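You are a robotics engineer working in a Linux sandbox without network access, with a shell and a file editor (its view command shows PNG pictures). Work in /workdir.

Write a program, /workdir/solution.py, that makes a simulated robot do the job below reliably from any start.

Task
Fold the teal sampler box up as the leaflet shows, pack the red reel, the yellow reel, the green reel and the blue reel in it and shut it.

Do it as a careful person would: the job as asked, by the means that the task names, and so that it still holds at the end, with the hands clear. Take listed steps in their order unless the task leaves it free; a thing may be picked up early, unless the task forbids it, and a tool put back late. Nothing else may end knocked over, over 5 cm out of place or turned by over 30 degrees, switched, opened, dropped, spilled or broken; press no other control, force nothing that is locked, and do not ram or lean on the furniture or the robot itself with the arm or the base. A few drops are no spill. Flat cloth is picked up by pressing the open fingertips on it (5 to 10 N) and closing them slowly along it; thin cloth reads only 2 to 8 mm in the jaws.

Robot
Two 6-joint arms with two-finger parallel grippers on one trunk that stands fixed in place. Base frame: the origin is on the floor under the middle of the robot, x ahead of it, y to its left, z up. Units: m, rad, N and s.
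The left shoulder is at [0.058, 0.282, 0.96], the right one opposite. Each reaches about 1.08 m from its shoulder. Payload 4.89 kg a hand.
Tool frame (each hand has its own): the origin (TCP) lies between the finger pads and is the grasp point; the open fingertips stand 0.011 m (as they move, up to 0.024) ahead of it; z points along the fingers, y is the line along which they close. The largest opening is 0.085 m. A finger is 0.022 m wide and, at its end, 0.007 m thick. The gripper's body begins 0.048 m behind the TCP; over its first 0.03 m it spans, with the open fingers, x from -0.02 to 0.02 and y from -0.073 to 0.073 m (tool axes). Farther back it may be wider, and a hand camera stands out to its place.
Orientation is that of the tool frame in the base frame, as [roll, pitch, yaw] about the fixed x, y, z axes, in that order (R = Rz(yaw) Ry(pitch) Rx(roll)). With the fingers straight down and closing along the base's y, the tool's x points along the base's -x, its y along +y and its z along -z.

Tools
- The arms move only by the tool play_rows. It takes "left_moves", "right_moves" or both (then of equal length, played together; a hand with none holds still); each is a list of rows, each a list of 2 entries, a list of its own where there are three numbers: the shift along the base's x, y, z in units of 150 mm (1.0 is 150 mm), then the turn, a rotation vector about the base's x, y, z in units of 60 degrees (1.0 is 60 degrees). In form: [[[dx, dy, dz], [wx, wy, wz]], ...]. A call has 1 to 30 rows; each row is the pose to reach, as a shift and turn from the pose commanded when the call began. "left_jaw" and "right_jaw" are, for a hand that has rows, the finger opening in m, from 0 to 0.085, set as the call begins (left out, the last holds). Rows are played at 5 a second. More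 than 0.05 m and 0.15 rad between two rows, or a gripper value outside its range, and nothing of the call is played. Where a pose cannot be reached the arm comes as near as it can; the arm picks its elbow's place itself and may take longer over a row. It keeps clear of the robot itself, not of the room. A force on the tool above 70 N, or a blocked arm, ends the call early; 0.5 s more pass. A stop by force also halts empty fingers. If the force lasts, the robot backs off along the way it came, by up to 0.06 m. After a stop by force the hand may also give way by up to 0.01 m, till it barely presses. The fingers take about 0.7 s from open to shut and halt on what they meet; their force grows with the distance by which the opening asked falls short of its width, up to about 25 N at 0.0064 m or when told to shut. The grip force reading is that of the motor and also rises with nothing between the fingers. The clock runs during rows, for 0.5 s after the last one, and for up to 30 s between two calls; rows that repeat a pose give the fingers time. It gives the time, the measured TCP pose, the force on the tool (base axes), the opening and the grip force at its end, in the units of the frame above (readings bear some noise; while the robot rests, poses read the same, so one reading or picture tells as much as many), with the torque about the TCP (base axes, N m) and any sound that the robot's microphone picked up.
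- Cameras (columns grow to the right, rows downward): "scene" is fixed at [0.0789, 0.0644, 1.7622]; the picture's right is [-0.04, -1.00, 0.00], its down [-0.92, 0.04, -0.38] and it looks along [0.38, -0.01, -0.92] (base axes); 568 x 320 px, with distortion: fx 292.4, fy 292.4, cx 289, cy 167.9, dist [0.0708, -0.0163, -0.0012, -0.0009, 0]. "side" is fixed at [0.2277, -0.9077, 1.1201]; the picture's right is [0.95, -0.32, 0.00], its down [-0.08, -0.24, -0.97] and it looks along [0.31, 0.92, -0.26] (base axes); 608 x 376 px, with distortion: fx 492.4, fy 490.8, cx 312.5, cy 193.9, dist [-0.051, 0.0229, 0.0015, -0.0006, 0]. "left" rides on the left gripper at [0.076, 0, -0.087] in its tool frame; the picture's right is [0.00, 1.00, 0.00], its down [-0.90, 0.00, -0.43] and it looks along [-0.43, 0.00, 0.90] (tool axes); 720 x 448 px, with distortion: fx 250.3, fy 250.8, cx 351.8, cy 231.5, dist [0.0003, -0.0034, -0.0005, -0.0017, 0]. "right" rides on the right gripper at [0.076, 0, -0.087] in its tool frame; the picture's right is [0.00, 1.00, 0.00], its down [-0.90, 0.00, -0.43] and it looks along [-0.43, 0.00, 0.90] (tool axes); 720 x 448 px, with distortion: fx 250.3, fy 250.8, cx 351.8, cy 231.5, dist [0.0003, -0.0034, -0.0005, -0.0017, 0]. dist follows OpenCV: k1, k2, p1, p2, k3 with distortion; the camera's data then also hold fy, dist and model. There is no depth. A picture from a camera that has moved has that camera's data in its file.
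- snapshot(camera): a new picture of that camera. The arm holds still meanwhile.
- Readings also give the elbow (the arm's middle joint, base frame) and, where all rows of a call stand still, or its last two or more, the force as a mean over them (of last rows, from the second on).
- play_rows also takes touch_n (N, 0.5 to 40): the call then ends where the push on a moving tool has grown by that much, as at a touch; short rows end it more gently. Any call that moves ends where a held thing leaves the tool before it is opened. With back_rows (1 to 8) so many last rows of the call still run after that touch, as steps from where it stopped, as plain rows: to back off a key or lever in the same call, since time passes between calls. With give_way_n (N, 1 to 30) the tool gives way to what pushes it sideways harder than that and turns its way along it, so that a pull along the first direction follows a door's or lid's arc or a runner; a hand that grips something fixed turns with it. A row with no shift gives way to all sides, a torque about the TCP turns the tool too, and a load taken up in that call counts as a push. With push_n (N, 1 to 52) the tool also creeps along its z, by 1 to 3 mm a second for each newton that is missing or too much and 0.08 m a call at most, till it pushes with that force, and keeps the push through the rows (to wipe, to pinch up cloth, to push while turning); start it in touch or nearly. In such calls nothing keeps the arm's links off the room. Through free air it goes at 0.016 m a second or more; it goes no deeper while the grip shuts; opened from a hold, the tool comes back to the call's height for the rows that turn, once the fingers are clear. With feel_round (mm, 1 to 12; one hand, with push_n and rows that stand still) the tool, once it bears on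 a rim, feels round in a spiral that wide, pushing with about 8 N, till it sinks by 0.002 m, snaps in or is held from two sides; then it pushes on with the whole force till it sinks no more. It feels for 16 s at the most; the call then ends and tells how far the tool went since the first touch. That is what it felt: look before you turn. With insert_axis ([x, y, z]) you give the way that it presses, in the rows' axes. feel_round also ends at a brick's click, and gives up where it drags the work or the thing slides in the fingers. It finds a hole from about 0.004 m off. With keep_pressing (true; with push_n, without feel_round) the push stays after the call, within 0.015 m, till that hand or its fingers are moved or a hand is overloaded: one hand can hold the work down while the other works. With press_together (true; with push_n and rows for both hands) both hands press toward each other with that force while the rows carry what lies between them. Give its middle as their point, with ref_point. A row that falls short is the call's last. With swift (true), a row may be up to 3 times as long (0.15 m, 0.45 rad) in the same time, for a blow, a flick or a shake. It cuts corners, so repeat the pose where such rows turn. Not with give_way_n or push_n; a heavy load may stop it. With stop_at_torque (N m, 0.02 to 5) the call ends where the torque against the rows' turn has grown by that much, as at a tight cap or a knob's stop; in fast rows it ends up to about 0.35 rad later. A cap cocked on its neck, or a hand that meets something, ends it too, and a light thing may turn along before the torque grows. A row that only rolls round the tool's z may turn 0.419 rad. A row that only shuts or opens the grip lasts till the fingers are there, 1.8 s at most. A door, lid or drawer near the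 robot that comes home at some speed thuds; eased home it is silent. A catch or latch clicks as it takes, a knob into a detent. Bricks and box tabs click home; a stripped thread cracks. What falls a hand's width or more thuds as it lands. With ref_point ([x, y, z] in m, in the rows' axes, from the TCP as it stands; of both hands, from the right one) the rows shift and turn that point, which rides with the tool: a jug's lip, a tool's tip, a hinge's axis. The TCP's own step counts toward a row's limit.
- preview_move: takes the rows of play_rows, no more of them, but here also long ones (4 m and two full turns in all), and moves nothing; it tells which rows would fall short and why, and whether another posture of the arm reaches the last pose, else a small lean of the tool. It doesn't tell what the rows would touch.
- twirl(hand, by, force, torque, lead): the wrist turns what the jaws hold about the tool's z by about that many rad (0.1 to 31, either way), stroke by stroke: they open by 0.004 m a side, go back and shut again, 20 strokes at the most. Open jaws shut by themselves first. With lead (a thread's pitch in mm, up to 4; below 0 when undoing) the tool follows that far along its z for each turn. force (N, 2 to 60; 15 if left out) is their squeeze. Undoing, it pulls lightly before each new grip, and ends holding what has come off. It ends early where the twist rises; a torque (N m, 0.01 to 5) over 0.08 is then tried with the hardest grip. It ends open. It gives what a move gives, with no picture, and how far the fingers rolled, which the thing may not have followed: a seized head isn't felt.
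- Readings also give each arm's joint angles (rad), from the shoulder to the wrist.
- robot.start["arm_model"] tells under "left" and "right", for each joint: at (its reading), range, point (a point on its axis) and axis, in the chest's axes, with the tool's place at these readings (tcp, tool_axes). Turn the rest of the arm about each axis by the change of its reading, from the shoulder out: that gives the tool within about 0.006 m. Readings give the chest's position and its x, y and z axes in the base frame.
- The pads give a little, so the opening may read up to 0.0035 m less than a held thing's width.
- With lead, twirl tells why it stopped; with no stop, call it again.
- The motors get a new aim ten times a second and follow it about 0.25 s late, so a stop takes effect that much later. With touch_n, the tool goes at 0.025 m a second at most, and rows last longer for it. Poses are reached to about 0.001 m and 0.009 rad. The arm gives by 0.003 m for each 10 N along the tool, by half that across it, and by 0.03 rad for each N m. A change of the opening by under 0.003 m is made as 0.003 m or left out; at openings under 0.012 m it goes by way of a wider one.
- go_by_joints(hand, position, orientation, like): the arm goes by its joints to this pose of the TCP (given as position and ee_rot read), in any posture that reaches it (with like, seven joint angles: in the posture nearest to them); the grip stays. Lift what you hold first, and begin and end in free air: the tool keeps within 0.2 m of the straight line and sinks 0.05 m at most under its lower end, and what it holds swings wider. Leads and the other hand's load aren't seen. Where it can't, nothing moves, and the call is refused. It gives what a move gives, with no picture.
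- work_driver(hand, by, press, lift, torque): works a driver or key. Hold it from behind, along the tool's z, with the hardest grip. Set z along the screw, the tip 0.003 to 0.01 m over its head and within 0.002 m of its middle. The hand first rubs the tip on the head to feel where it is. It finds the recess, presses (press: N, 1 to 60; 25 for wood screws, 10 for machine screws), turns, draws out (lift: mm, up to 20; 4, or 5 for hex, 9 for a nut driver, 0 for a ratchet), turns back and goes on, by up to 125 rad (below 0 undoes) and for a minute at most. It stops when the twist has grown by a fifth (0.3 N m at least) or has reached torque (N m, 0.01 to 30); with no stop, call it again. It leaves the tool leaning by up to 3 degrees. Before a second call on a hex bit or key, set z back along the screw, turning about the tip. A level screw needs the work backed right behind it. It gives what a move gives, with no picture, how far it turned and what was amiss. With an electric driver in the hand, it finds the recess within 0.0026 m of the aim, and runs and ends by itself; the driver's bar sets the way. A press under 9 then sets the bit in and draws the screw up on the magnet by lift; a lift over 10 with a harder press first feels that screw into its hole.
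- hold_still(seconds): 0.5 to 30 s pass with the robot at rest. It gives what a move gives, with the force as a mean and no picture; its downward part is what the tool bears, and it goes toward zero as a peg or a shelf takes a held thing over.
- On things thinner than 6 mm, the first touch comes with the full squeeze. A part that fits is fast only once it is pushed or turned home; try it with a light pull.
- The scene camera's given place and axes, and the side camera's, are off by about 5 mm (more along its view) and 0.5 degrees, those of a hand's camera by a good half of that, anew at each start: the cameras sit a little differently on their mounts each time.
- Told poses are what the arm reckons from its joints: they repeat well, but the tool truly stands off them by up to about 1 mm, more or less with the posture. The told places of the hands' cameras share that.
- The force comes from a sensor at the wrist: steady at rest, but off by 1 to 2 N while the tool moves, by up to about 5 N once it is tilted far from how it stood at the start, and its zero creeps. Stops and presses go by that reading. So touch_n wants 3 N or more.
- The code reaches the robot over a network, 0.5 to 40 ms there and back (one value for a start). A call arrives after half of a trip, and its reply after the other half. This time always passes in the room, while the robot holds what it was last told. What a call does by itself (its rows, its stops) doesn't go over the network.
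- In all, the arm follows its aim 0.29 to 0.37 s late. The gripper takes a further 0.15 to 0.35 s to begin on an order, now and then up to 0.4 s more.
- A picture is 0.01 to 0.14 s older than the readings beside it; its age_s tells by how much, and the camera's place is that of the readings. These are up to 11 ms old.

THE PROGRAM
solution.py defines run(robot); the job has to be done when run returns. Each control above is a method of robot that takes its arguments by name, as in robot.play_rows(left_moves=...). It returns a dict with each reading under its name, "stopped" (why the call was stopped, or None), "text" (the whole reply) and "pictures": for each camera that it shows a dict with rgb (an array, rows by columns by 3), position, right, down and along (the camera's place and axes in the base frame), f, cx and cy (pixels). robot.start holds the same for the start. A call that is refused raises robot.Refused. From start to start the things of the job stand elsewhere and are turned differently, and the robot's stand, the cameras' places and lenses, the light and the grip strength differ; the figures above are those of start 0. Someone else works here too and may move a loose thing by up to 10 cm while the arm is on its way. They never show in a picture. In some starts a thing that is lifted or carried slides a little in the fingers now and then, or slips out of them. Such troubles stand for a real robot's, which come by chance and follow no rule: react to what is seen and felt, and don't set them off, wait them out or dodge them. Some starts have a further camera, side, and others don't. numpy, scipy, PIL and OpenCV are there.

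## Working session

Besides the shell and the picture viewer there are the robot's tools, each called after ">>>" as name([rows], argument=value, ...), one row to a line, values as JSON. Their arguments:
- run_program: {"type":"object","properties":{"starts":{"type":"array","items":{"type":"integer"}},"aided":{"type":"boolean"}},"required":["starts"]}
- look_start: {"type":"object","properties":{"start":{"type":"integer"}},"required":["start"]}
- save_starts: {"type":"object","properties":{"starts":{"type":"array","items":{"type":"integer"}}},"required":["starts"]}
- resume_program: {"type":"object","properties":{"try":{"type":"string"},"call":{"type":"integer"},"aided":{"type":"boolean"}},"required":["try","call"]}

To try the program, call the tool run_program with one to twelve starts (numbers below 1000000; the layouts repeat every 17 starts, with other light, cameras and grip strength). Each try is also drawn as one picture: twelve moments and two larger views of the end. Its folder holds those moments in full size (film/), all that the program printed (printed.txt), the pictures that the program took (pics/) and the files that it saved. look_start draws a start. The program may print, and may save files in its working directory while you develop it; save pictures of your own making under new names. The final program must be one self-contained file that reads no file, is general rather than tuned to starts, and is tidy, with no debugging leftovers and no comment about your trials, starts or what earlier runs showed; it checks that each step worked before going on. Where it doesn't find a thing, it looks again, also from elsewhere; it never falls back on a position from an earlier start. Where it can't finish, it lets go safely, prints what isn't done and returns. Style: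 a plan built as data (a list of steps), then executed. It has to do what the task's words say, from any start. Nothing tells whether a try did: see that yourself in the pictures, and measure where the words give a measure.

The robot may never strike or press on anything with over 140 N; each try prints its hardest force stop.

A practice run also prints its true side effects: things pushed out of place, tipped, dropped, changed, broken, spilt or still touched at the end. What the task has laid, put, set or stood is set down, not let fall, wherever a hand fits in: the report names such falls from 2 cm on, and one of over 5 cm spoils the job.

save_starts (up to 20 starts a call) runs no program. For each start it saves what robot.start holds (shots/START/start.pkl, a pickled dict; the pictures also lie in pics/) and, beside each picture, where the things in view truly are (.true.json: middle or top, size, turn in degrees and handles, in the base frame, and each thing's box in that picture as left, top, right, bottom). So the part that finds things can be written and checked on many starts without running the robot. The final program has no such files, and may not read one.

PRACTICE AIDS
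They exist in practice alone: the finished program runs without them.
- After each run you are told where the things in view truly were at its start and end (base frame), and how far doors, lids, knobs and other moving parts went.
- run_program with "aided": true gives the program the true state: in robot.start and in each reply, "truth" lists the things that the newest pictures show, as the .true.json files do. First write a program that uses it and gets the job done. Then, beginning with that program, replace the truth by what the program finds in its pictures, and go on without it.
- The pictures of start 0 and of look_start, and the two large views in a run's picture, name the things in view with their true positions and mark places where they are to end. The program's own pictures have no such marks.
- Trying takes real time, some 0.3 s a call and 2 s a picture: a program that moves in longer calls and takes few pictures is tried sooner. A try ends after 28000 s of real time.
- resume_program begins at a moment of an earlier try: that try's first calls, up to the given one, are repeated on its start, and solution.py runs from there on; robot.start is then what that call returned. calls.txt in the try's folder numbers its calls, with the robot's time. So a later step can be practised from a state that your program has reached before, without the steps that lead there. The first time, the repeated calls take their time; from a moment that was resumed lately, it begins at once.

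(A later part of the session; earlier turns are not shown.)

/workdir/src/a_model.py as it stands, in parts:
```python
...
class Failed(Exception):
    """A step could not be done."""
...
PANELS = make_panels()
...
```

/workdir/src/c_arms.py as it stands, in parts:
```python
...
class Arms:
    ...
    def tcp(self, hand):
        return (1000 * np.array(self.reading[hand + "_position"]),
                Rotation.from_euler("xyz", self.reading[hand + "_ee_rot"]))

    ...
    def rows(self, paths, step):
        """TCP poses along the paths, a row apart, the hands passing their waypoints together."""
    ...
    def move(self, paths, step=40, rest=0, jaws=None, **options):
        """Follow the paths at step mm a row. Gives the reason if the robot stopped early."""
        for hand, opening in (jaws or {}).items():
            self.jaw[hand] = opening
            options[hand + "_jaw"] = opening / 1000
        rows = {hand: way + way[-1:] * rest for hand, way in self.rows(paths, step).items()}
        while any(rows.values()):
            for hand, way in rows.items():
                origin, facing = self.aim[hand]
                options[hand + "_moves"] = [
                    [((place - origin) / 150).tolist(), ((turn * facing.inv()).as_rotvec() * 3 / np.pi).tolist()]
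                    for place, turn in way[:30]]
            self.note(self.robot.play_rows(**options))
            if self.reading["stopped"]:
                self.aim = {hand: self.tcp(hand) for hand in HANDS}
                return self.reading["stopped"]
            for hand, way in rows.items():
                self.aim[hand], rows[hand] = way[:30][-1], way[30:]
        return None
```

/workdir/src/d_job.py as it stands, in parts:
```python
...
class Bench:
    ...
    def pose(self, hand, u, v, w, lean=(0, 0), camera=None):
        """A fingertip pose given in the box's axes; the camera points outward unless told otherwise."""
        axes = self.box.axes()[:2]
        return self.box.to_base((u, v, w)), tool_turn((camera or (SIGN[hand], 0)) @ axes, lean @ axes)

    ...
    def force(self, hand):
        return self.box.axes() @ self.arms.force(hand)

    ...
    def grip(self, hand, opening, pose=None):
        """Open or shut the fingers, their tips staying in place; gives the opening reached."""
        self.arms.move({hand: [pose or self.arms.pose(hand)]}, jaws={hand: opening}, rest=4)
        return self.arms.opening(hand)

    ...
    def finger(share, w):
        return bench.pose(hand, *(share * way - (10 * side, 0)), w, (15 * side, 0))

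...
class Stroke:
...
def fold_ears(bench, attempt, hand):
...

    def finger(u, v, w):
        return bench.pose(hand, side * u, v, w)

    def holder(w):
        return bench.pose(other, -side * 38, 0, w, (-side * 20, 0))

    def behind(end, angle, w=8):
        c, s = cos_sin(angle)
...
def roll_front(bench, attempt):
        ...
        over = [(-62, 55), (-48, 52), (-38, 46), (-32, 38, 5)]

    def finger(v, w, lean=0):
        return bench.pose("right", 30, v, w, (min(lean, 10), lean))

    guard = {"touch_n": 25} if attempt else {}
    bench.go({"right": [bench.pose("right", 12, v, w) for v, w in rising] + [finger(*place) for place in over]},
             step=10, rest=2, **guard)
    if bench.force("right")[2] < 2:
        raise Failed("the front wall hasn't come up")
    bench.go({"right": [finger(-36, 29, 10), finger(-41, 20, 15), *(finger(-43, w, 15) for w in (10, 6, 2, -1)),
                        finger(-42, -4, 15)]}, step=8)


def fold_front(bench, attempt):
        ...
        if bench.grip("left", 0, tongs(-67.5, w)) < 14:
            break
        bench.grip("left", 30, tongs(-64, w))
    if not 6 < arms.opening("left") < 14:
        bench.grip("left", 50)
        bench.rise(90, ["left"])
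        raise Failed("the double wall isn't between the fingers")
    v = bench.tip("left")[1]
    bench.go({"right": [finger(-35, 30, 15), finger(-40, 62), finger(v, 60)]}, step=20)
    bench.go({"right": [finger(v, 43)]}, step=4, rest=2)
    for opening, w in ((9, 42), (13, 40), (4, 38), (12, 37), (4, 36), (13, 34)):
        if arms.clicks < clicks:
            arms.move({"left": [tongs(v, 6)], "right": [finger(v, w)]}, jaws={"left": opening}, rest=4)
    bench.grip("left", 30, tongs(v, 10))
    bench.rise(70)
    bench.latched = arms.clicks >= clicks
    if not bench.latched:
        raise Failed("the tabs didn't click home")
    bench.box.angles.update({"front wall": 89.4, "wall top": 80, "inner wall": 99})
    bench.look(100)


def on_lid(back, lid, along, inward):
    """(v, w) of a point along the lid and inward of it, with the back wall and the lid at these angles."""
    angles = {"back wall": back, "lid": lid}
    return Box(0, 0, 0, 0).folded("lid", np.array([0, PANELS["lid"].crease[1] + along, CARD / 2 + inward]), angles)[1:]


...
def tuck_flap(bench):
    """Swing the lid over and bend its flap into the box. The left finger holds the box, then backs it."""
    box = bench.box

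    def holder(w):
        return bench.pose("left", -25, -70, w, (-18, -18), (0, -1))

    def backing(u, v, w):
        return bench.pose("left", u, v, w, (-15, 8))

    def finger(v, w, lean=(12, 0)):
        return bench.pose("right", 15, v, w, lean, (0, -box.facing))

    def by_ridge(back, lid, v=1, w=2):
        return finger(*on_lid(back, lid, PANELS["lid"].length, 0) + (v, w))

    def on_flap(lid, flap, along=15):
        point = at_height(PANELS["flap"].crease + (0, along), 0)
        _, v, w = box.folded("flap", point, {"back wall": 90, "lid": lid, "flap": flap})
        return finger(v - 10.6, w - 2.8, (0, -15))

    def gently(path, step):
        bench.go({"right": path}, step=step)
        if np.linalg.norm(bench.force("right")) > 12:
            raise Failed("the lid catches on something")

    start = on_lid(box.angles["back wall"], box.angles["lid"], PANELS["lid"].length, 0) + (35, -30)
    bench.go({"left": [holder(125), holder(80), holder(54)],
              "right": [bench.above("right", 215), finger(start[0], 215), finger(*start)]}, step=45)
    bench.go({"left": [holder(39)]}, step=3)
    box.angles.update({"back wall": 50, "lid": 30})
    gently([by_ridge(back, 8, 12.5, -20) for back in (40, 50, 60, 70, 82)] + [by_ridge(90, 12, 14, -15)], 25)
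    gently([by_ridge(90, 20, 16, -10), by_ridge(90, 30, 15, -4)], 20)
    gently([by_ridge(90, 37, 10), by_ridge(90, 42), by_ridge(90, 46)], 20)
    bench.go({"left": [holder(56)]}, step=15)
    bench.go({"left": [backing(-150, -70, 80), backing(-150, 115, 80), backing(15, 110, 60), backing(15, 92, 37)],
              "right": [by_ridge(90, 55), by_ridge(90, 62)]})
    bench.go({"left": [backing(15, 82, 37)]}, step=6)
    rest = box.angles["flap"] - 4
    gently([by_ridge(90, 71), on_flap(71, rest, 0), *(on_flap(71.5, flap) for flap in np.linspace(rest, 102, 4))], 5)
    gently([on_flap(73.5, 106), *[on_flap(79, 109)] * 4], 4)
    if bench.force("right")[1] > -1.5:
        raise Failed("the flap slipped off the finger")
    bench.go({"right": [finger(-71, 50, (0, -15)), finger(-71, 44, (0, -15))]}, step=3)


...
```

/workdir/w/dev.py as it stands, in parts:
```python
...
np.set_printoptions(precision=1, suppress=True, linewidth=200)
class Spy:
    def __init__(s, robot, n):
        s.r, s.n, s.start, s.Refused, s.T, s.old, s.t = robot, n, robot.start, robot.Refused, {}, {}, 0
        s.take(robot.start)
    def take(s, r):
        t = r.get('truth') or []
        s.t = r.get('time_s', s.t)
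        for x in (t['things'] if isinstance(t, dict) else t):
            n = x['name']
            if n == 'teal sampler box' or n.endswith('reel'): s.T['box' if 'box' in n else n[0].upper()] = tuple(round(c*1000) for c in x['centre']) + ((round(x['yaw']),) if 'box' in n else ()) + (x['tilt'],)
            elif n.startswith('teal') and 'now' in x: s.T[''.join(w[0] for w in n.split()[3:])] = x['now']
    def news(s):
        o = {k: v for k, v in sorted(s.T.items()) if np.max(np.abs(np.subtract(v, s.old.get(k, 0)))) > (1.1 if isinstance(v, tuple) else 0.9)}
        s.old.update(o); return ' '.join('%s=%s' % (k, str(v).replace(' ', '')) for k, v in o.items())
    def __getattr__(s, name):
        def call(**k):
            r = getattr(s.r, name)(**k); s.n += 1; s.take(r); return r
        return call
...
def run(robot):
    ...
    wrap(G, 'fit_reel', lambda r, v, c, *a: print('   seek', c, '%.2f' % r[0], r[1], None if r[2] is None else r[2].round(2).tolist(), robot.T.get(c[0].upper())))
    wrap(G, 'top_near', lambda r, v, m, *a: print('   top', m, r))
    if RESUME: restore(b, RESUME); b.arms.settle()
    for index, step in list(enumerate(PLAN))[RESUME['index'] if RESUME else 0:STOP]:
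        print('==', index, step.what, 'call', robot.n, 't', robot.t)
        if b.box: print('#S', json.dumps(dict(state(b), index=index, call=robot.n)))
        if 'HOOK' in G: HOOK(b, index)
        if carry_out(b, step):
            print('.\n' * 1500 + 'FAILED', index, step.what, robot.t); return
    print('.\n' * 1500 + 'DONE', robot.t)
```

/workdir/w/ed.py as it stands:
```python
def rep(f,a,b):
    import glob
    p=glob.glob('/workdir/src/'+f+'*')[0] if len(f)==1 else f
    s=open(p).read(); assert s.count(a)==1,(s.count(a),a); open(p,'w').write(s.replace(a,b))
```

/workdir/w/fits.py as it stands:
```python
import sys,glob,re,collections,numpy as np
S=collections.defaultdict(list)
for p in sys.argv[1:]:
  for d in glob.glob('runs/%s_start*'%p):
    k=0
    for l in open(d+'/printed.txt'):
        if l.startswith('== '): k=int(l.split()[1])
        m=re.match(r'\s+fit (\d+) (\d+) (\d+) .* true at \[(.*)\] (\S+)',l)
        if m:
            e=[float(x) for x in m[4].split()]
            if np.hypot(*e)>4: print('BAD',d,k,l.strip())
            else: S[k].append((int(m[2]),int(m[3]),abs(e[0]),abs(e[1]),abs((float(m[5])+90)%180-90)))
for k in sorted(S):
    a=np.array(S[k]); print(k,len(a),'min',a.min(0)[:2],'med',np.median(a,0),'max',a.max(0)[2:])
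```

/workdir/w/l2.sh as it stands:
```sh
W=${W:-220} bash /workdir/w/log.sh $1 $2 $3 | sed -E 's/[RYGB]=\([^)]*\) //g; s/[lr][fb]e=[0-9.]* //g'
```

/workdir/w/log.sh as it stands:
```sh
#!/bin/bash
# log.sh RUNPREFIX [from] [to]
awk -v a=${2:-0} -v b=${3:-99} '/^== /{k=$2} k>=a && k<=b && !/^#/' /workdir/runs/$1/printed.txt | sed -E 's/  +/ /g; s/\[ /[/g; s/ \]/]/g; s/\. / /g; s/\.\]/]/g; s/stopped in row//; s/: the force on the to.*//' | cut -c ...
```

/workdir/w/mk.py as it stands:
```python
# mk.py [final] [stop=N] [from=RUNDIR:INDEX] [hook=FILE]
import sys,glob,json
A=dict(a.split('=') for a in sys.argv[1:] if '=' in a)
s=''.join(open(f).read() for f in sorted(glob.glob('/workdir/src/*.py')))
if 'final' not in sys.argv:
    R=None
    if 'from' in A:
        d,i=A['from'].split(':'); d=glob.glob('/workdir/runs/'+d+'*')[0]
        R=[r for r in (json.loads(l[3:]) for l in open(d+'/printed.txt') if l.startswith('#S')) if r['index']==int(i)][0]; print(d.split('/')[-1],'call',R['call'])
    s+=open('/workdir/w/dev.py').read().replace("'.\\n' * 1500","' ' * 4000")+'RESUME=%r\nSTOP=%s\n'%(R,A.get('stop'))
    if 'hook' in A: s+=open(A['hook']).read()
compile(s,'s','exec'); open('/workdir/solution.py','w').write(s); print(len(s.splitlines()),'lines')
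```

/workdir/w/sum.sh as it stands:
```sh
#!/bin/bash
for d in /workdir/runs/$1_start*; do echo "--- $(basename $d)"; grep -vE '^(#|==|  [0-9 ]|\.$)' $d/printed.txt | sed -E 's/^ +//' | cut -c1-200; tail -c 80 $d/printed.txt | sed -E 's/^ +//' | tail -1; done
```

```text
truly, at the start (base frame, m): teal sampler box middle [0.47, -0.077, 0.746], turned -83.0 degrees; red reel middle [0.376, 0.097, 0.761], turned 93.0 degrees; teal sampler box inside top [0.472, -0.077, 0.748], turned -83.0 degrees; yellow reel middle [0.305, 0.037, 0.761], turned 20.0 degrees; green reel middle [0.516, 0.104, 0.761], turned -107.0 degrees; blue reel middle [0.603, 0.107, 0.761], turned 3.0 degrees; corner post middle [0.62, 0.285, 0.768], turned -90.0 degrees; corner post middle [0.62, 0.335, 0.768], turned -90.0 degrees; corner post middle [0.62, 0.235, 0.768], turned -90.0 degrees; corner post middle [0.62, 0.385, 0.768], turned -90.0 degrees; side rail middle [0.67, 0.31, 0.753], turned -90.0 degrees; side rail middle [0.718, 0.31, 0.753], turned -90.0 degrees; light switch rocker middle [0.936, -0.2, 1.143], turned to 7.0 degrees (shut -7.0, open 7.0); end board middle [0.565, 0.16, 0.765], turned 0.0 degrees; show tray leaflet middle [0.853, 0.425, 0.884], turned -90.0 degrees; teal sampler box right lid wing middle [0.666, -0.147, 0.746], turned to 0.0 degrees (shut 90.0, open 0.0)
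truly, at the end (base frame, m): teal sampler box middle [0.429, -0.093, 0.746], turned -81.0 degrees; red reel middle [0.412, -0.131, 0.764], turned 147.0 degrees; teal sampler box inside top [0.431, -0.093, 0.748], turned -81.0 degrees; yellow reel middle [0.466, -0.122, 0.764], turned 74.0 degrees; green reel middle [0.401, -0.066, 0.764], turned -77.0 degrees; blue reel middle [0.456, -0.056, 0.764], turned 33.0 degrees; teal sampler box right lid wing middle [0.446, -0.167, 0.775], turned to 94.2 degrees (shut 90.0, open 0.0); teal sampler box left back ear middle [0.488, -0.027, 0.769], turned to 89.5 degrees (shut 90.0, open 0.0); teal sampler box right side middle [0.442, -0.174, 0.769], turned to 89.1 degrees (shut 90.0, open 0.0); teal sampler box left lid wing middle [0.422, -0.018, 0.775], turned to 94.9 degrees (shut 90.0, open 0.0); teal sampler box left side middle [0.417, -0.012, 0.769], turned to 89.1 degrees (shut 90.0, open 0.0); teal sampler box right back ear middle [0.506, -0.138, 0.769], turned to 89.5 degrees (shut 90.0, open 0.0); teal sampler box lid middle [0.437, -0.092, 0.792], turned to 92.5 degrees (shut 90.0, open 0.0); teal sampler box back wall middle [0.501, -0.082, 0.769], turned to 87.2 degrees (shut 90.0, open 0.0); teal sampler box right front ear middle [0.37, -0.157, 0.769], turned to 89.6 degrees (shut 90.0, open 0.0); teal sampler box wall top middle [0.362, -0.104, 0.792], turned to 79.2 degrees (shut 90.0, open 0.0)
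truly, parts that move: light switch rocker turns from -7 (shut) to 7 (open) degrees: 7 at the start, 7 to 7 on the way, 7 at the end; teal sampler box right lid wing turns from 90 (shut) to 0 (open) degrees: 0 at the start, 0 to 170.3 on the way, 94.2 at the end; teal sampler box left back ear turns from 90 (shut) to 0 (open) degrees: 0 at the start, -50.5 to 166.1 on the way, 89.5 at the end; teal sampler box right back ear turns from 90 (shut) to 0 (open) degrees: 0 at the start, -53.9 to 167.2 on the way, 89.5 at the end; teal sampler box right side turns from 90 (shut) to 0 (open) degrees: 0 at the start, 0 to 153.2 on the way, 89.1 at the end; teal sampler box left side turns from 90 (shut) to 0 (open) degrees: 0 at the start, 0 to 152.2 on the way, 89.1 at the end; teal sampler box left lid wing turns from 90 (shut) to 0 (open) degrees: 0 at the start, 0 to 171 on the way, 94.9 at the end; teal sampler box back wall turns from 90 (shut) to 0 (open) degrees: -0 at the start, -0.6 to 90.6 on the way, 87.2 at the end
                                                                                                                                                                                                                                                                                                                                                                                                                                                                                                                                                                                                                                                                                                                                                                                                                                                                                                                                                                                                                                                                                                                                                                                                                                                                                                                                                                                                                   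                                                                                                                                                                                                                                                                                                                                                                                                                                                                                                                                                                                                                                                                                                                                                                                                                                                                                                                                                                                                                                                                                                                                                                      DONE 431.6

start 160: the program ran to its end; ended at 416 s after 208 calls; force stops 0; side effects: none; picture: runs/041_start160/film.png
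truly, at the start (base frame, m): teal sampler box middle [0.526, -0.167, 0.746], turned 70.0 degrees; red reel middle [0.286, 0.053, 0.761], turned -97.0 degrees; teal sampler box inside top [0.524, -0.167, 0.748], turned 70.0 degrees; yellow reel middle [0.355, 0.057, 0.761], turned -86.0 degrees; green reel middle [0.456, 0.023, 0.761], turned -82.0 degrees; blue reel middle [0.546, 0.002, 0.761], turned 173.0 degrees; show tray leaflet middle [0.804, 0.375, 0.884], turned -90.0 degrees; side rail middle [0.668, 0.26, 0.753], turned -90.0 degrees; side rail middle [0.62, 0.26, 0.753], turned -90.0 degrees; corner post middle [0.57, 0.235, 0.768], turned -90.0 degrees; corner post middle [0.57, 0.285, 0.768], turned -90.0 degrees; teal sampler box left front ear middle [0.581, -0.298, 0.746], turned to -0.0 degrees (shut 90.0, open 0.0); corner post middle [0.57, 0.185, 0.768], turned -90.0 degrees; corner post middle [0.57, 0.335, 0.768], turned -90.0 degrees; teal sampler box wall top middle [0.639, -0.208, 0.746], turned to -0.0 degrees (shut 90.0, open 0.0); teal sampler box inner wall middle [0.663, -0.217, 0.746], turned to 0.0 degrees (shut 90.0, open 0.0)
truly, at the end (base frame, m): teal sampler box middle [0.525, -0.168, 0.746], turned 70.0 degrees; red reel middle [0.535, -0.208, 0.764], turned -72.0 degrees; teal sampler box inside top [0.524, -0.168, 0.748], turned 70.0 degrees; yellow reel middle [0.482, -0.189, 0.764], turned -65.0 degrees; green reel middle [0.557, -0.147, 0.764], turned 57.0 degrees; blue reel middle [0.505, -0.126, 0.764], turned -163.0 degrees; teal sampler box right lid wing middle [0.547, -0.096, 0.775], turned to 95.5 degrees (shut 90.0, open 0.0); teal sampler box wall top middle [0.589, -0.192, 0.792], turned to 80.3 degrees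 (shut 90.0, open 0.0); teal sampler box left front ear middle [0.571, -0.242, 0.769], turned to 89.6 degrees (shut 90.0, open 0.0); teal sampler box right side middle [0.554, -0.092, 0.769], turned to 89.1 degrees (shut 90.0, open 0.0); teal sampler box left lid wing middle [0.495, -0.238, 0.775], turned to 94.3 degrees (shut 90.0, open 0.0); teal sampler box left side middle [0.497, -0.245, 0.769], turned to 89.1 degrees (shut 90.0, open 0.0); teal sampler box lid flap middle [0.582, -0.189, 0.774], turned to 86.8 degrees (shut 90.0, open 0.0); teal sampler box inner wall middle [0.586, -0.191, 0.77], turned to 98.6 degrees (shut 90.0, open 0.0); teal sampler box front wall middle [0.593, -0.193, 0.769], turned to 89.4 degrees (shut 90.0, open 0.0); teal sampler box lid middle [0.519, -0.166, 0.792], turned to 92.7 degrees (shut 90.0, open 0.0)
truly, parts that move: teal sampler box left front ear turns from 90 (shut) to 0 (open) degrees: -0 at the start, -52 to 157.7 on the way, 89.6 at the end; teal sampler box wall top turns from 90 (shut) to 0 (open) degrees: -0 at the start, -0 to 80.7 on the way, 80.3 at the end; teal sampler box inner wall turns from 90 (shut) to 0 (open) degrees: 0 at the start, 0 to 124.5 on the way, 98.6 at the end; teal sampler box right back ear turns from 90 (shut) to 0 (open) degrees: 0 at the start, -51.2 to 164.4 on the way, 89.5 at the end; teal sampler box left side turns from 90 (shut) to 0 (open) degrees: 0 at the start, 0 to 152.6 on the way, 89.1 at the end; teal sampler box right side turns from 90 (shut) to 0 (open) degrees: 0 at the start, 0 to 152.4 on the way, 89.1 at the end; teal sampler box left back ear turns from 90 (shut) to 0 (open) degrees: 0 at the start, -52 to 165.9 on the way, 89.5 at the end; teal sampler box back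 wall turns from 90 (shut) to 0 (open) degrees: -0 at the start, -1.3 to 90.5 on the way, 89.4 at the end
                                                                                                                                                                                                                                                                                                                                                                                                                                                                                                                                                                                                                                                                                                                                                                                                                                                                                                                                                                                                                                                                                                                                                                                                                                                                                                                                                                                                                                                                                                                                                                                                                                                                                                                                                                                                                                                                                                                                                                                                                                                                                                                                                                                                                                                                                                                                                                                      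                                                                                                                                                                                                   DONE 415.6

start 183: the program ran to its end; ended at 412 s after 210 calls; force stops 0; side effects: none; picture: runs/041_start183/film.png
truly, at the start (base frame, m): teal sampler box middle [0.446, -0.078, 0.746], turned -107.0 degrees; red reel middle [0.291, 0.062, 0.761], turned 123.0 degrees; teal sampler box inside top [0.448, -0.079, 0.748], turned -107.0 degrees; yellow reel middle [0.416, 0.085, 0.761], turned 101.0 degrees; green reel middle [0.504, 0.095, 0.761], turned -108.0 degrees; blue reel middle [0.6, 0.058, 0.761], turned -113.0 degrees; corner post middle [0.62, 0.235, 0.768], turned -90.0 degrees; corner post middle [0.62, 0.285, 0.768], turned -90.0 degrees; corner post middle [0.62, 0.335, 0.768], turned -90.0 degrees; teal sampler box right lid wing middle [0.597, -0.222, 0.746], turned to 0.0 degrees (shut 90.0, open 0.0); side rail middle [0.67, 0.31, 0.753], turned -90.0 degrees; side rail middle [0.718, 0.31, 0.753], turned -90.0 degrees; teal sampler box lid middle [0.621, -0.132, 0.746], turned to -0.0 degrees (shut 90.0, open 0.0); teal sampler box lid flap middle [0.702, -0.156, 0.746], turned to 0.0 degrees (shut 90.0, open 0.0); end board middle [0.565, 0.16, 0.765], turned 0.0 degrees; corner post middle [0.62, 0.385, 0.768], turned -90.0 degrees
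truly, at the end (base frame, m): teal sampler box middle [0.451, -0.083, 0.746], turned -105.0 degrees; red reel middle [0.419, -0.109, 0.764], turned 152.0 degrees; teal sampler box inside top [0.452, -0.084, 0.748], turned -105.0 degrees; yellow reel middle [0.473, -0.123, 0.764], turned 130.0 degrees; green reel middle [0.436, -0.044, 0.764], turned -78.0 degrees; blue reel middle [0.49, -0.059, 0.764], turned -83.0 degrees; teal sampler box left lid wing middle [0.474, -0.011, 0.775], turned to 93.4 degrees (shut 90.0, open 0.0); teal sampler box right back ear middle [0.502, -0.156, 0.769], turned to 89.5 degrees (shut 90.0, open 0.0); teal sampler box left side middle [0.472, -0.004, 0.769], turned to 89.1 degrees (shut 90.0, open 0.0); teal sampler box right lid wing middle [0.435, -0.158, 0.775], turned to 94.1 degrees (shut 90.0, open 0.0); teal sampler box right side middle [0.429, -0.162, 0.769], turned to 89.1 degrees (shut 90.0, open 0.0); teal sampler box left back ear middle [0.531, -0.047, 0.769], turned to 89.5 degrees (shut 90.0, open 0.0); teal sampler box lid middle [0.457, -0.085, 0.792], turned to 92.7 degrees (shut 90.0, open 0.0); teal sampler box back wall middle [0.521, -0.102, 0.769], turned to 87.2 degrees (shut 90.0, open 0.0); teal sampler box left front ear middle [0.398, -0.014, 0.769], turned to 89.6 degrees (shut 90.0, open 0.0); teal sampler box wall top middle [0.384, -0.066, 0.792], turned to 79.1 degrees (shut 90.0, open 0.0)
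truly, parts that move: teal sampler box right lid wing turns from 90 (shut) to 0 (open) degrees: 0 at the start, 0 to 171.5 on the way, 94.1 at the end; teal sampler box lid turns from 90 (shut) to 0 (open) degrees: -0 at the start, -1.2 to 92.7 on the way, 92.7 at the end; teal sampler box lid flap turns from 90 (shut) to 0 (open) degrees: 0 at the start, 0 to 123.8 on the way, 86.8 at the end; teal sampler box right back ear turns from 90 (shut) to 0 (open) degrees: 0 at the start, -54.6 to 166.9 on the way, 89.5 at the end; teal sampler box left side turns from 90 (shut) to 0 (open) degrees: -0 at the start, -0 to 152.4 on the way, 89.1 at the end; teal sampler box left back ear turns from 90 (shut) to 0 (open) degrees: 0 at the start, -51 to 165.9 on the way, 89.5 at the end; teal sampler box back wall turns from 90 (shut) to 0 (open) degrees: -0 at the start, -0.6 to 90.6 on the way, 87.2 at the end; teal sampler box right side turns from 90 (shut) to 0 (open) degrees: 0 at the start, 0 to 153.4 on the way, 89.1 at the end
                                                                                                                                                                                                                                                                                                                                                                                                                                                                                                                                                                                                                                                                                                                                                                                                                                                                                                                                                                                                                                                                                                                                                                                                                                                                                                                                                                                                           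                                                                                                                                                                                                                                                                                                                                                                                                                                                                                                                                                                                                                                                                                                                                                                                                                                                                                                                                                                                                                                                                                                                                                                              DONE 411.6
```

```bash
cd /workdir; bash w/sum.sh 041 | cut -c1-120 | grep -v DONE | grep -B1 -v '^---'; grep -h NEAR runs/041_*/printed.txt | sed -E 's/^ +[0-9]+ ([a-z_:0-9]+) .*NEAR/\1 /' | sort | uniq -c | awk '{a[$2]=a[$2]" "$3} END{for(k in a) print k,a[k]}'; bash w/l2.sh 041_start24 6 6 | head -42;  bash w/l2.sh 041_start99 17 17 | head -30
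```

```text
--- 041_start24
fold the front wall up and lock it: the card's edge slipped off the finger
fold the front wall up and lock it: the tabs didn't click home
fold the front wall up and lock it: the front wall hasn't come up
FAILED 6 fold the front wall up and lock it 234.1
--
--- 041_start55
fold the right ears in: the side rests at 79 degrees, its ears at 82 and 85
pack the green reel: the reel isn't in the fingers
--- 041_start72
fold the right ears in: the side rests at 82 degrees, its ears at 82 and 86
--- 041_start99
pack the green reel: the reel has been moved
shut the lid: the lid catches on something
shut the lid: the flap slipped off the finger
shut the lid: the lid catches on something
FAILED 17 shut the lid 501.7
fold_up:866  17 20
== 6 fold the front wall up and lock it call 66 t 132.5
 67 set_down:815 r[12.5 -176.1 39.9] F[-0.1 -0 0.1] l[-41.4 25.9 40.5] F[0.8 0.3 -0.2] 
 68 touch:603 r[11.8 -176.6 0.1] F[-0.4 -0.3 1.4] l[-41.1 25.5 11.2] F[0.4 0.1 -0.3]  14 (right hand): the force on the t 
 69 hold_down:582 l[-41 25.5 5.5] F[-1.2 7.4 33.2] 
 70 pry:828 r[12.7 -173.1 0.5] F[-2.1 -6.9 2.5] 
 71 pry:830 r[13.7 -171.5 1.4] F[1.6 -15.6 1.1] 
 72 pry:835 r[12.6 -139.7 35.9] F[0.3 -0.4 0.5] 
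 73 pry:837 r[12.3 -174.6 2.5] F[-0.7 0.2 0.9] 
fold the front wall up and lock it: the card's edge slipped off the finger
 74 rise:614 l[-40.8 25.3 80] F[0.7 -0 -0.6] r[12.7 -173.9 79.3] F[0 0 -0.1] 
 75 hover:622 l[-84.8 -30.2 125.3] F[0.8 -0.3 -0.1] r[85.3 -29.2 124.9] F[-0.6 0 0.6] 
 fit 77 127 99 [523.7 -167.1 159.7] 745.0 true at [-0.5 -1.2] -0.3
 reels 4 rygb 
 angle {'front wall': 0, 'wall top': 0.0, 'inner wall': 0.0}
 78 set_down:815 r[12.6 -175 40.5] F[0.7 -0.4 -0.1] l[-41.4 25.1 40.8] F[-0.3 0.1 0.1] 
 79 touch:603 r[12.1 -175.5 0] F[0.4 0 0.9] l[-41.6 25 11.3] F[-0.4 0.5 0.4]  15 (right hand): the force on the t 
 80 hold_down:582 l[-41.5 25.1 5.5] F[-2 6.9 33.6] 
 81 pry:828 r[12.4 -173.3 0.2] F[1.6 -7 2.3] 
 82 pry:830 r[13 -171.4 1.3] F[2.9 -16.9 0.3] 
 83 pry:835 r[13.1 -142.6 41.5] F[5.7 -7.8 10.1] box=(524,-167,746,69,0) iw=61.1 wt=10.3 
 84 pry:837 r[12 -176.4 4.9] F[0.1 -6.6 3] iw=23.5 wt=0.3 
 85 roll_front:934 r[30.3 -29.2 39.5] F[-0.1 -0.1 2.9] fw=90.6 iw=96.3 ls=84.7 rs=84.0 wt=15.8 
 86 roll_front:938 r[30.2 -40.9 4.5] F[0.9 4.2 21] iw=121.4 ls=86.7 rs=86.6 wt=35.4 
 87 rise:614 l[-41.9 25.6 70.4] F[-0.3 -0.1 -0.7] 
 88 fold_front:955 l[-34.7 -61.8 7.3] F[-0.1 -0.3 0.1] o42.4 
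 89 grip:607 l[-35.7 -69.8 6.2] F[-1.2 -3.8 0] o9.1 wt=56.8 
 90 fold_front:965 r[29.9 -69.2 59.5] F[1.1 0.2 0.4] rs=87.6 wt=58.5 
 91 fold_front:966 r[30 -71.3 50.2] F[1.2 0.4 16.1] iw=120.1 ls=87.8 
 92 fold_front:969 l[-35 -69 6] F[0.2 2.1 -0.7] o9.7 r[30 -71.6 49.9] F[0.9 -0.6 17.7] iw=119.1 wt=60.3 
 93 fold_front:969 l[-35 -69.4 6.1] F[0.5 1.4 -0.8] o12.7 r[30 -71.9 49.8] F[1.2 0.2 22.6] iw=117.1 
 94 fold_front:969 l[-35.2 -69.4 6] F[0.4 2.2 -0.2] o9.7 r[29.8 -72.4 49.6] F[3.9 0.5 26.9] iw=118.2 wt=61.3 
 95 fold_front:969 l[-35.3 -69.2 6.2] F[0.1 1.3 -0.9] o11.6 r[29.8 -72.3 49.7] F[1.2 -0.6 27.3] iw=115.8 
 96 fold_front:969 l[-35.3 -69.4 6.3] F[0.6 1.6 -0.2] o9.7 r[29.7 -72.4 49.6] F[1.1 -0.4 29.4] iw=117.2 wt=62.4 
 97 fold_front:969 l[-35.3 -70 6.5] F[0.4 1.2 -0.9] o12.7 r[29.7 -72.8 49.5] F[1.5 -0 34.1] iw=114.8 
 98 grip:607 l[-35 -69.6 10.5] F[-0.3 0.9 -0.1] o30.0 iw=102.5 
 99 rise:614 l[-34.9 -69.8 69.7] F[0 0.1 -0.6] o29.6 r[30 -74 69.6] F[0.3 0.3 -0.2] box=(518,-155,746,60,0) fw=52.1 iw=72.1 wt=35.2 
fold the front wall up and lock it: the tabs didn't click home
 100 rise:614 l[-34.8 -69.3 80.1] F[0.1 -0.1 -0] o29.6 r[30 -73.7 80.2] F[0.2 0.1 -0.4] 
 101 hover:622 l[-85.1 -29.9 124.6] F[-0.6 -0.3 0.2] r[85 -29.8 125.1] F[0.5 0.5 -0.1] 
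 fit 103 0 49 [523.7 -167.1 159.7] 745.0 true at [-9.4 9.5] 9.7
 104 hover:622 l[-79.8 59.6 214.9] F[0.6 0.1 -0.1] r[79.4 1.1 215.1] F[-0.2 -0.3 -0.1] 
 search 0.75 [519.4 -150.9 150.7] 745.046365100865
== 17 shut the lid call 208 t 407.9
 209 tuck_flap:1177 l[-25 -69.7 53.8] F[1.2 0.9 -0.2] r[15 247.3 81.2] F[0.9 0.3 -0.2] 
 210 tuck_flap:1179 l[-24.9 -69 49.5] F[-1.9 -0.1 23] 
 211 gently:1172 r[14.4 57.5 161.9] F[0.2 1.3 -0.4] l=14.6 
 212 gently:1172 r[14.6 20.1 158.2] F[0.6 1.8 -0.2] box=(404,-183,748,-105,2) fw=90.6 l=27.3 
 213 gently:1172 r[15.3 -23.6 141.7] F[0.3 0.6 1] box=(404,-184,746,-105,0) l=44.8 
 214 tuck_flap:1184 l[-24.7 -70 55.9] F[1.6 1 -0.5] fw=89.5 
 215 tuck_flap:1185 l[15.3 91.5 37.3] F[-0.4 0.5 0.9] r[14.7 -44.9 112.1] F[-0.4 0.5 0.7] bw=90.5 l=60.9 
 216 tuck_flap:1187 l[14.9 82 37] F[-0.2 1.2 0.6] 
 217 gently:1172 r[15 -71.3 72.7] F[-0 -8.5 5.2] bw=88.7 l=74.9 lf=85.3 
 218 gently:1172 r[14.6 -73.1 57.6] F[-0.8 -13 12.6] box=(407,-184,746,-104,0) bw=90.6 fw=90.7 l=72.6 lf=90.9 
shut the lid: the lid catches on something
 219 rise:614 l[14.2 84.6 210.5] F[-0.4 0.2 0.6] r[14.3 -72.7 210.5] F[-0.8 1.2 -0.4] box=(398,-183,746,-105,0) bw=50.4 fw=89.5 l=40.7 lf=61.3 r
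 220 hover:622 l[-84.9 -30.1 124.7] F[0 0.5 0.1] r[84.4 -30.1 124.9] F[-0 0.4 0.1] 
 fit 222 35 39 [399.6 -185.8 344.6] 745.2 true at [-2.3 -2.3] -0.4
 reels 2 rybg 
 223 tuck_flap:1177 l[-25 -70 53.8] F[1.4 0.6 -0.1] r[14.5 158.7 137.4] F[0.5 -0 -0.4] 
 224 tuck_flap:1179 l[-25 -69.1 49.4] F[-1.4 -1 21] 
 225 gently:1172 r[14.6 57.9 162.4] F[0.3 0.1 -0.1] l=46.5 
 226 gently:1172 r[15.2 19.6 158.3] F[0.2 0.8 -0.2] l=51.7 
 227 gently:1172 r[14.9 -23.5 141.6] F[0.7 -1.4 2.3] l=59.6 
 228 tuck_flap:1184 l[-24.9 -70.1 56.1] F[1.2 0.2 -0.6] 
 229 tuck_flap:1185 l[15.3 94.3 42.1] F[-1.5 4 10.2] r[14.3 -45.3 110.8] F[-0.1 -1.2 1.3] box=(405,-184,746,-104,0) bw=80.1 lf=94.4 rbe
 230 tuck_flap:1187 l[15.6 85.2 42.7] F[-2.1 4.7 11.6] bw=90.6 l=46.5 lf=110.3 
 231 gently:1172 r[14.5 -68.8 71.2] F[-0.1 -1.2 0.3] l=64.4 lf=93.6 
 232 gently:1172 r[14.1 -69.2 54] F[-0.6 -1 1.1] l=71.5 lf=97.5 
shut the lid: the flap slipped off the finger
 233 rise:614 l[15.4 83.8 210.2] F[-0.7 -0.7 0.3] r[13.6 -69.1 210.1] F[-0.5 0.3 0] box=(399,-182,746,-105,0) bw=50.4 l=40.6 lf=61.8 llw=92.7 rb
 234 hover:622 l[-85.3 -30 125.4] F[0 0 -0.1] r[84.3 -29.9 124.4] F[0.1 -0.2 -0.3] 
 fit 236 33 39 [399.7 -185.4 345.3] 745.2 true at [-3.1 -1.6] 0.3
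```

```bash
cd /workdir; for r in 041_start160 039_start7 041_start34 041_start99 039_start9 038_start1; do echo "-- $r"; bash w/l2.sh $r 6 6 | grep -E "roll_front|grip|fold_front" | grep -v o42 | sed -E 's/^ *[0-9]+ [a-z_:0-9]+ //; s/l\[[-0-9.]+ /l[/; s/r\[[-0-9.]+ /r[/; s/F\[[-0-9.]+ /F[/g; s/heard.*/CLICK/' | head -n -1; done; bash w/l2.sh 041_start55 5 5 | head -12
```

```text
-- 041_start160
r[-29.1 39.7] F[-0.5 3.3] fw=90.6 iw=94.0 ls=84.7 rs=84.2 wt=18.0 
r[-40.6 4.5] F[5.6 21] iw=124.4 ls=86.7 rs=86.7 wt=32.2 
l[-69.5 6.6] F[-2.9 -0.1] o9.1 iw=122.0 wt=57.2 
r[-69.3 60.2] F[0.2 -0.7] box=(524,-168,747,70,1) iw=120.7 wt=58.7 
r[-70.1 51.4] F[3.7 20.1] ls=87.8 rs=87.8 
l[-68.6 6.3] F[3.1 -0.6] o9.7 r[-70.6 50.9] F[2 20.1] bw=-1.3 iw=112.8 wt=67.1 
l[-69.1 6.8] F[1.5 -0.4] o13.1 r[-70.6 50.6] F[2.5 24.6] iw=107.6 wt=70.5 
l[-68.6 6.3] F[2.8 0.3] o9.1 r[-70.5 50.6] F[3.5 27.5] iw=109.1 
l[-69.2 6.7] F[1.6 -0.2] o12.3 r[-71.6 49.8] F[2 29] box=(526,-168,749,70,2) fw=89.4 iw=98.3 ls=88.7 rs=88.7 wt=80.7 CLICK
-- 039_start7
r[-29.1 39.6] F[-0.7 3.3] fw=90.6 iw=92.6 ls=85.1 rs=83.4 wt=19.9 
r[-39.8 4.7] F[5.9 20.5] fw=89.3 iw=113.8 ls=86.6 rs=86.3 wt=43.9 
l[-69.4 5.7] F[-2.6 0.5] o9.9 box=(526,-169,746,69,0) fw=90.7 iw=122.9 rs=87.4 wt=55.6 
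r[-68.9 60.1] F[-0.1 0.1] box=(524,-169,747,70,0) iw=120.6 ls=87.6 wt=58.7 
r[-69.7 51.3] F[3.3 20.2] wt=59.7 
l[-69 6.2] F[1.5 -0.8] o9.9 r[-70.5 50.7] F[1.4 20.1] bw=-1.2 iw=112.1 wt=67.9 
l[-68.5 6.5] F[0.4 -0] o13.3 r[-70.8 50.5] F[2.2 25.1] fw=89.6 iw=106.4 wt=70.8 
l[-68.9 6.5] F[0.6 0.9] o9.5 r[-70.7 50.3] F[3.1 27.9] iw=108.8 rs=88.4 
l[-68.8 7] F[-0.7 0.4] o11.9 r[-71.6 49.5] F[1.2 28.8] box=(525,-169,748,70,2) iw=98.1 ls=88.7 wt=80.8 CLICK
-- 041_start34
r[-29.6 39.1] F[0.4 2.9] fw=90.6 iw=101.0 ls=84.2 rs=84.5 wt=12.8 
r[-40.1 4.5] F[0.3 24.9] iw=124.3 ls=86.7 rs=86.7 wt=33.4 
l[-69.7 7.5] F[-2.6 2.7] o9.7 box=(425,-114,746,-87,0) iw=121.7 wt=57.5 
r[-69.8 60.3] F[0.5 -0.4] box=(427,-115,747,-88,0) iw=120.4 wt=58.9 
r[-68.5 51.3] F[-1.7 21.7] ls=87.9 rs=87.9 
l[-69.7 6.2] F[1.6 -0.2] o9.9 r[-67.9 50.3] F[-1.2 22.6] box=(426,-113,746,-86,0) iw=108.0 wt=72.2 
l[-69.8 6.4] F[0.4 -0.4] o12.7 r[-67.8 49.7] F[0.4 25.6] iw=99.3 wt=79.6 CLICK
-- 041_start99
r[-30.1 38.9] F[-0.2 3.3] fw=90.6 iw=101.1 ls=84.7 rs=85.0 wt=13.0 
r[-40.2 4.2] F[-0.2 26.2] iw=124.5 ls=86.8 rs=86.8 wt=33.7 
l[-69.8 7.4] F[-1.4 4.1] o9.7 iw=122.0 wt=57.2 
r[-70.3 60] F[0.2 -0.4] iw=120.8 wt=58.5 
r[-69.3 51.1] F[-2.5 23.2] iw=119.8 ls=87.8 rs=87.8 wt=59.6 
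l[-69.7 5.8] F[2 0.5] o10.1 r[-69.1 50.3] F[-1.9 24.1] box=(426,-183,746,-104,0) iw=109.0 wt=71.1 
l[-70.1 6] F[0.8 0.8] o13.1 r[-68.6 49.7] F[-2.6 28.3] iw=99.5 ls=88.8 rs=88.8 wt=79.4 CLICK
-- 039_start9
r[-30.4 39.1] F[0.3 3.2] fw=90.4 iw=100.5 ls=83.8 rs=83.8 wt=15.2 
r[-37.3 4.8] F[7.5 19.9] fw=89.4 iw=115.1 ls=86.4 rs=86.4 wt=43.2 
l[-69 6.4] F[0.8 -0.7] o11.2 box=(548,-10,746,-118,0) fw=90.7 iw=123.1 wt=53.8 
r[-68.6 59.5] F[0.7 -0.8] box=(547,-13,747,-120,0) iw=120.8 ls=87.6 rs=87.6 wt=58.6 
r[-68.2 51.3] F[-1 20.1] iw=119.8 wt=59.6 
l[-69.1 6.4] F[0.7 -0.6] o10.1 r[-68.1 50] F[0.7 19.4] box=(547,-11,747,-119,0) iw=105.4 ls=88.5 rs=88.5 wt=74.8 
l[-69.3 6.6] F[0.1 -0.5] o12.9 r[-68 49.6] F[1.4 22.3] iw=99.0 wt=79.9 CLICK
-- 038_start1
r[-29.6 39] F[-0.4 3.7] fw=90.6 iw=99.2 ls=83.7 rs=84.4 wt=14.6 
r[-38.3 4.5] F[5.3 20.4] fw=89.5 iw=116.2 ls=86.3 rs=86.4 wt=39.6 
l[-62.7 7.3] F[0.8 0.7] o41.6 
l[-70.4 6.7] F[-2.3 2.7] o9.6 box=(566,-4,746,-94,0) fw=90.7 iw=122.6 ls=87.4 rs=87.4 wt=56.5 
r[-70.4 60.4] F[-0.2 0.3] box=(569,-4,747,-95,0) iw=120.7 wt=58.6 
r[-69.4 50.2] F[-2.9 18.4] iw=119.8 wt=59.6 
l[-69.5 6.2] F[4.5 0.1] o9.9 r[-69.6 50] F[-4.3 19.5] iw=116.6 wt=63.0 
l[-69.2 6.2] F[1.9 -0.3] o12.8 r[-69.4 49.7] F[-5.1 24.1] iw=111.6 wt=66.1 
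l[-69.6 6.2] F[5.1 0.4] o9.6 r[-69.6 49.8] F[-5.6 29] box=(568,-2,747,-94,0) wt=68.6 
l[-70.9 6.1] F[2.4 -0.7] o12.8 r[-69.1 49.5] F[-6 31.4] iw=106.4 ls=88.5 rs=88.5 wt=73.8 
l[-70.2 5.7] F[4.9 0.4] o9.9 r[-69.3 49.5] F[-6.1 32] iw=105.1 wt=75.3 
l[-70.9 6.4] F[1.2 -0.9] o12.8 r[-69 49.2] F[-5.3 35.6] iw=100.4 wt=79.3 CLICK
== 5 fold the right ears in call 62 t 122.3
 63 fold_ears:891 r[121.8 -100.4 69.8] F[-0.9 0.6 0.4] l[-37.4 -0.3 12.1] F[0.2 1.7 -0.1] 
 64 hold_down:582 l[-37.6 -0.2 6.1] F[-3.6 -1.6 21.1] 
 65 fold_ears:897 r[122.4 -100.4 40.4] F[-0.9 0.6 0] 
 66 fold_ears:898 r[122.3 -100 36.5] F[-0.6 0.1 -0.2] right hand out of reach, approached as far as the arm can: row 2 (row 2: the arm would meet the robot's body; short by 0.006 m and 0.0 rad) 
 67 fold_ears:901 r[55.1 -41.7 36.7] F[-0.3 -0.1 0.1] box=(388,-158,746,-102,0) rs=81.5 
 68 fold_ears:902 r[38.6 -56.6 94] F[-0.2 0.9 0.4] 
 69 fold_ears:897 r[122 99.2 68.8] F[-0.8 1 -0.2] 
 70 fold_ears:898 r[121.7 99.5 36.5] F[-0.3 -0 0.4] 
 71 fold_ears:901 r[60.1 36.5 37] F[-0.8 1 -0] rs=79.6 
 72 fold_ears:902 r[40.8 51.2 93.2] F[0.1 0.5 -0.2] 
 73 fold_ears:903 r[109.7 -0.3 65.9] F[-1.3 0.5 -0.4] 
```

```bash
cd /workdir; bash w/l2.sh 041_start24 6 6 | tail -n +43; grep -H "out of reach" runs/03[489]*/printed.txt runs/041*/printed.txt | grep -v 039_start4 | sed -E 's/F\[.*(left|right) hand/\1/; s/  +/ /g; s/, approached as far as the arm can//' | cut -c6-200
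```

```text
 fit 106 96 91 [517.1 -153.8 149.8] 745.0 true at [0.6 -1.4] -0.2
 reels 5 rygb 
 angle {'front wall': 48, 'wall top': 37.333333333333336, 'inner wall': 74.66666666666667}
 107 set_down:815 r[11.7 -175.7 39.9] F[0.4 0.2 0.2] l[-41.8 25.4 40.2] F[0.1 0.5 0.4] 
 108 touch:603 r[11.8 -175.3 0.1] F[-0.2 0 0.6] l[-42.2 24.9 11.2] F[-0.3 0.7 0.6]  15 (right hand): the force on the t 
 109 hold_down:582 l[-41.9 24.9 5.4] F[-3.5 7.3 33.8] 
 110 roll_front:934 r[29.9 -32 38.2] F[-0 -0.3 0.6] 
fold the front wall up and lock it: the front wall hasn't come up
 111 rise:614 l[-41.4 24.3 100.6] F[-0.2 0.3 -0.9] r[30.2 -31.9 99.8] F[-0.1 -0.4 0.1] 
 FAILED 6 fold the front wall up and lock it 234.1
038_start4/printed.txt: 64 fold_ears:877 r[ 121.6 -101.2 24.2] right out of reach: row 3 (row 3: the arm would meet the robot's body; short by 0.017 m and 0.0 rad)
041_start55/printed.txt: 66 fold_ears:898 r[ 122.3 -100. 36.5] right out of reach: row 2 (row 2: the arm would meet the robot's body; short by 0.006 m and 0.0 rad) 
041_start72/printed.txt: 66 fold_ears:898 r[ 122.5 -100. 17. ] right out of reach: row 6 (row 6: the arm would meet the robot's body; short by 0.004 m and 0.0 rad) 
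```

```bash
cd /workdir; cat > w/e.py <<'E'
exec(open('/workdir/w/ed.py').read())
rep('c','''                self.aim[hand], rows[hand] = way[:30][-1], way[30:]
''','''                self.aim[hand], rows[hand] = way[:30][-1], way[30:]
            short = [hand for hand in paths if hand + " hand out of reach" in self.reading["text"]
                     and np.linalg.norm(self.tcp(hand)[0] - self.aim[hand][0]) > 2]
            if short:
                self.aim.update({hand: self.tcp(hand) for hand in short})
                return "the arm doesn't reach there"
''')
rep('d','''    def finger(u, v, w):
        return bench.pose(hand, side * u, v, w)

    def holder(w):
        return bench.pose(other, -side * 38''','''    def finger(u, v, w):
        # Beside the ear that is nearer to the robot, the wrist leans away from the shoulder.
        lean = np.interp(u, (65, 110), (0, 12)) * (v * bench.box.facing < -60)
        return bench.pose(hand, side * u, v, w, (0, lean * bench.box.facing))

    def holder(w):
        return bench.pose(other, -side * 38''')
rep('d','''    if bench.force("right")[2] < 2:
''','''    if not attempt and bench.force("right")[2] < 1.5:
''')
rep('d','''    def finger(v, w, lean=0):
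        return bench.pose("right", 30, v, w, (10, lean))

    def tongs(v, w):''','''    def finger(v, w, lean=0):
        return bench.pose("right", 30, v, w, (10, lean))

    def on_wall(v, depth):
        return finger(v + 2.5 - 0.12 * max(depth, 0) * bench.box.facing, 51 - depth)

    def tongs(v, w):''')
rep('d','''finger(-40, 62), finger(v, 60)]}, step=20)
    bench.go({"right": [finger(v, 43)]}, step=4, rest=2)
    for opening, w in ((9, 42), (13, 40), (4, 38), (12, 37), (4, 36), (13, 34)):
        if arms.clicks < clicks:
            arms.move({"left": [tongs(v, 6)], "right": [finger(v, w)]}, jaws={"left": opening}, rest=4)
    bench.grip("left", 30, tongs(v, 10))
''','''finger(-40, 62), on_wall(v, -9)]}, step=20)
    bench.go({"right": [on_wall(v, 9)]}, step=4, rest=2)
    for opening, depth in ((9, 10), (13, 12), (4, 14), (12, 16), (4, 17), (13, 18), (4, 19), (12, 20)):
        if arms.clicks < clicks:
            arms.move({"left": [tongs(v, 6)], "right": [on_wall(v, depth)]}, jaws={"left": opening}, rest=4)
    bench.grip("left", 40, tongs(v, 10))
''')
rep('d','''    box.angles.update({"back wall": 50, "lid": 30})
    gently([by_ridge(back, 8, 12.5, -20) for back in (40, 50, 60, 70, 82)] + [by_ridge(90, 12, 14, -15)], 25)
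    gently([by_ridge(90, 20, 16, -10), by_ridge(90, 30, 15, -4)], 20)
    gently([by_ridge(90, 37, 10), by_ridge(90, 42), by_ridge(90, 46)], 20)
    bench.go({"left": [holder(56)]}, step=15)
    bench.go({"left": [backing(-150, -70, 80), backing(-150, 115, 80), backing(15, 110, 60), backing(15, 92, 37)],
              "right": [by_ridge(90, 55), by_ridge(90, 62)]})
    bench.go({"left": [backing(15, 82, 37)]}, step=6)
    rest = box.angles["flap"] - 4
    gently([by_ridge(90, 71), on_flap(71, rest, 0), *(on_flap(71.5, flap) for flap in np.linspace(rest, 102, 4))], 5)
    gently([on_flap(73.5, 106), *[on_flap(79, 109)] * 4], 4)
''','''    box.angles.update({"back wall": 50, "lid": 40})
    gently([by_ridge(slope, 12.5, -20) for slope in (48, 58, 68, 78, 90) if not creased] + [by_ridge(102, 14, -15)], 25)
    gently([by_ridge(110, 16, -10), by_ridge(120, 15, -4)], 20)
    gently([by_ridge(127, 10), by_ridge(132), by_ridge(136)], 20)
    bench.go({"left": [holder(56)]}, step=15)
    bench.go({"left": [backing(-150, -70, 80), backing(-150, 120, 80), backing(15, 120, 60), backing(15, 105, 37)],
              "right": [by_ridge(145), by_ridge(152)]})
    bench.go({"left": [backing(15, 92, 37), backing(15, 82, 37)], "right": [by_ridge(152), by_ridge(152, back=90)]}, step=6)
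    rest = box.angles["flap"] - 4
    gently([by_ridge(156, back=90), on_flap(66, rest, 0), *(on_flap(66.5, flap) for flap in np.linspace(rest, 103, 4))], 5)
    gently([on_flap(72, 108), *[on_flap(79, 110)] * 4], 4)
''')
rep('d','''    def by_ridge(back, lid, v=1, w=2):
        return finger(*on_lid(back, lid, PANELS["lid"].length, 0) + (v, w))
''','''    def by_ridge(slope, v=1, w=2, back=77 if creased else 90):
        back = min(back, slope - 8)
        return finger(*on_lid(back, slope - back, PANELS["lid"].length, 0) + (v, w))
''')
rep('d','''then backs it."""
    box = bench.box
''','''then backs it.

    The lid's crease, as long as it is fresh, is stiff enough to take the back wall upright with it.
    """
    box = bench.box
    creased = box.angles["lid"] > 20
''')
s=open('w/dev.py').read()
s=s.replace("class Spy:","import builtins\ndef print(*a, out=False):\n    with open('log.txt', 'a') as f: builtins.print(*a, file=f)\n    if out: builtins.print(*a)\nclass Spy:")
s=s.replace("print('.\\n' * 1500 + 'FAILED', index, step.what, robot.t)","print('FAILED', index, step.what, robot.t, out=True)").replace("print('.\\n' * 1500 + 'DONE', robot.t)","print('DONE', robot.t, out=True)")
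open('w/dev.py','w').write(s)
E
python3 w/e.py; for d in runs/03[1-9]_* runs/04*; do cp $d/printed.txt $d/log.txt; done; sed -i 's/printed.txt/log.txt/g' w/mk.py w/sum.sh w/log.sh w/fits.py; sed -i 's/; tail -c 80.*done/; done/' w/sum.sh
cat > w/h4.py <<'E'
def HOOK(b, index):
    if index == 17:
        f = globals()['tuck_flap']; n = [0]
        def g(bench):
            n[0] += 1
            if n[0] == 1:
                go = bench.go
                def go2(paths, **k):
                    go(paths, **k)
                    if k.get('step') == 5: bench.go = go; raise Failed('injected')
                bench.go = go2
            f(bench)
        globals()['tuck_flap'] = g
E
python3 w/mk.py from=041_start99:17 hook=w/h4.py
```

```text
041_start99 call 208
1382 lines
```

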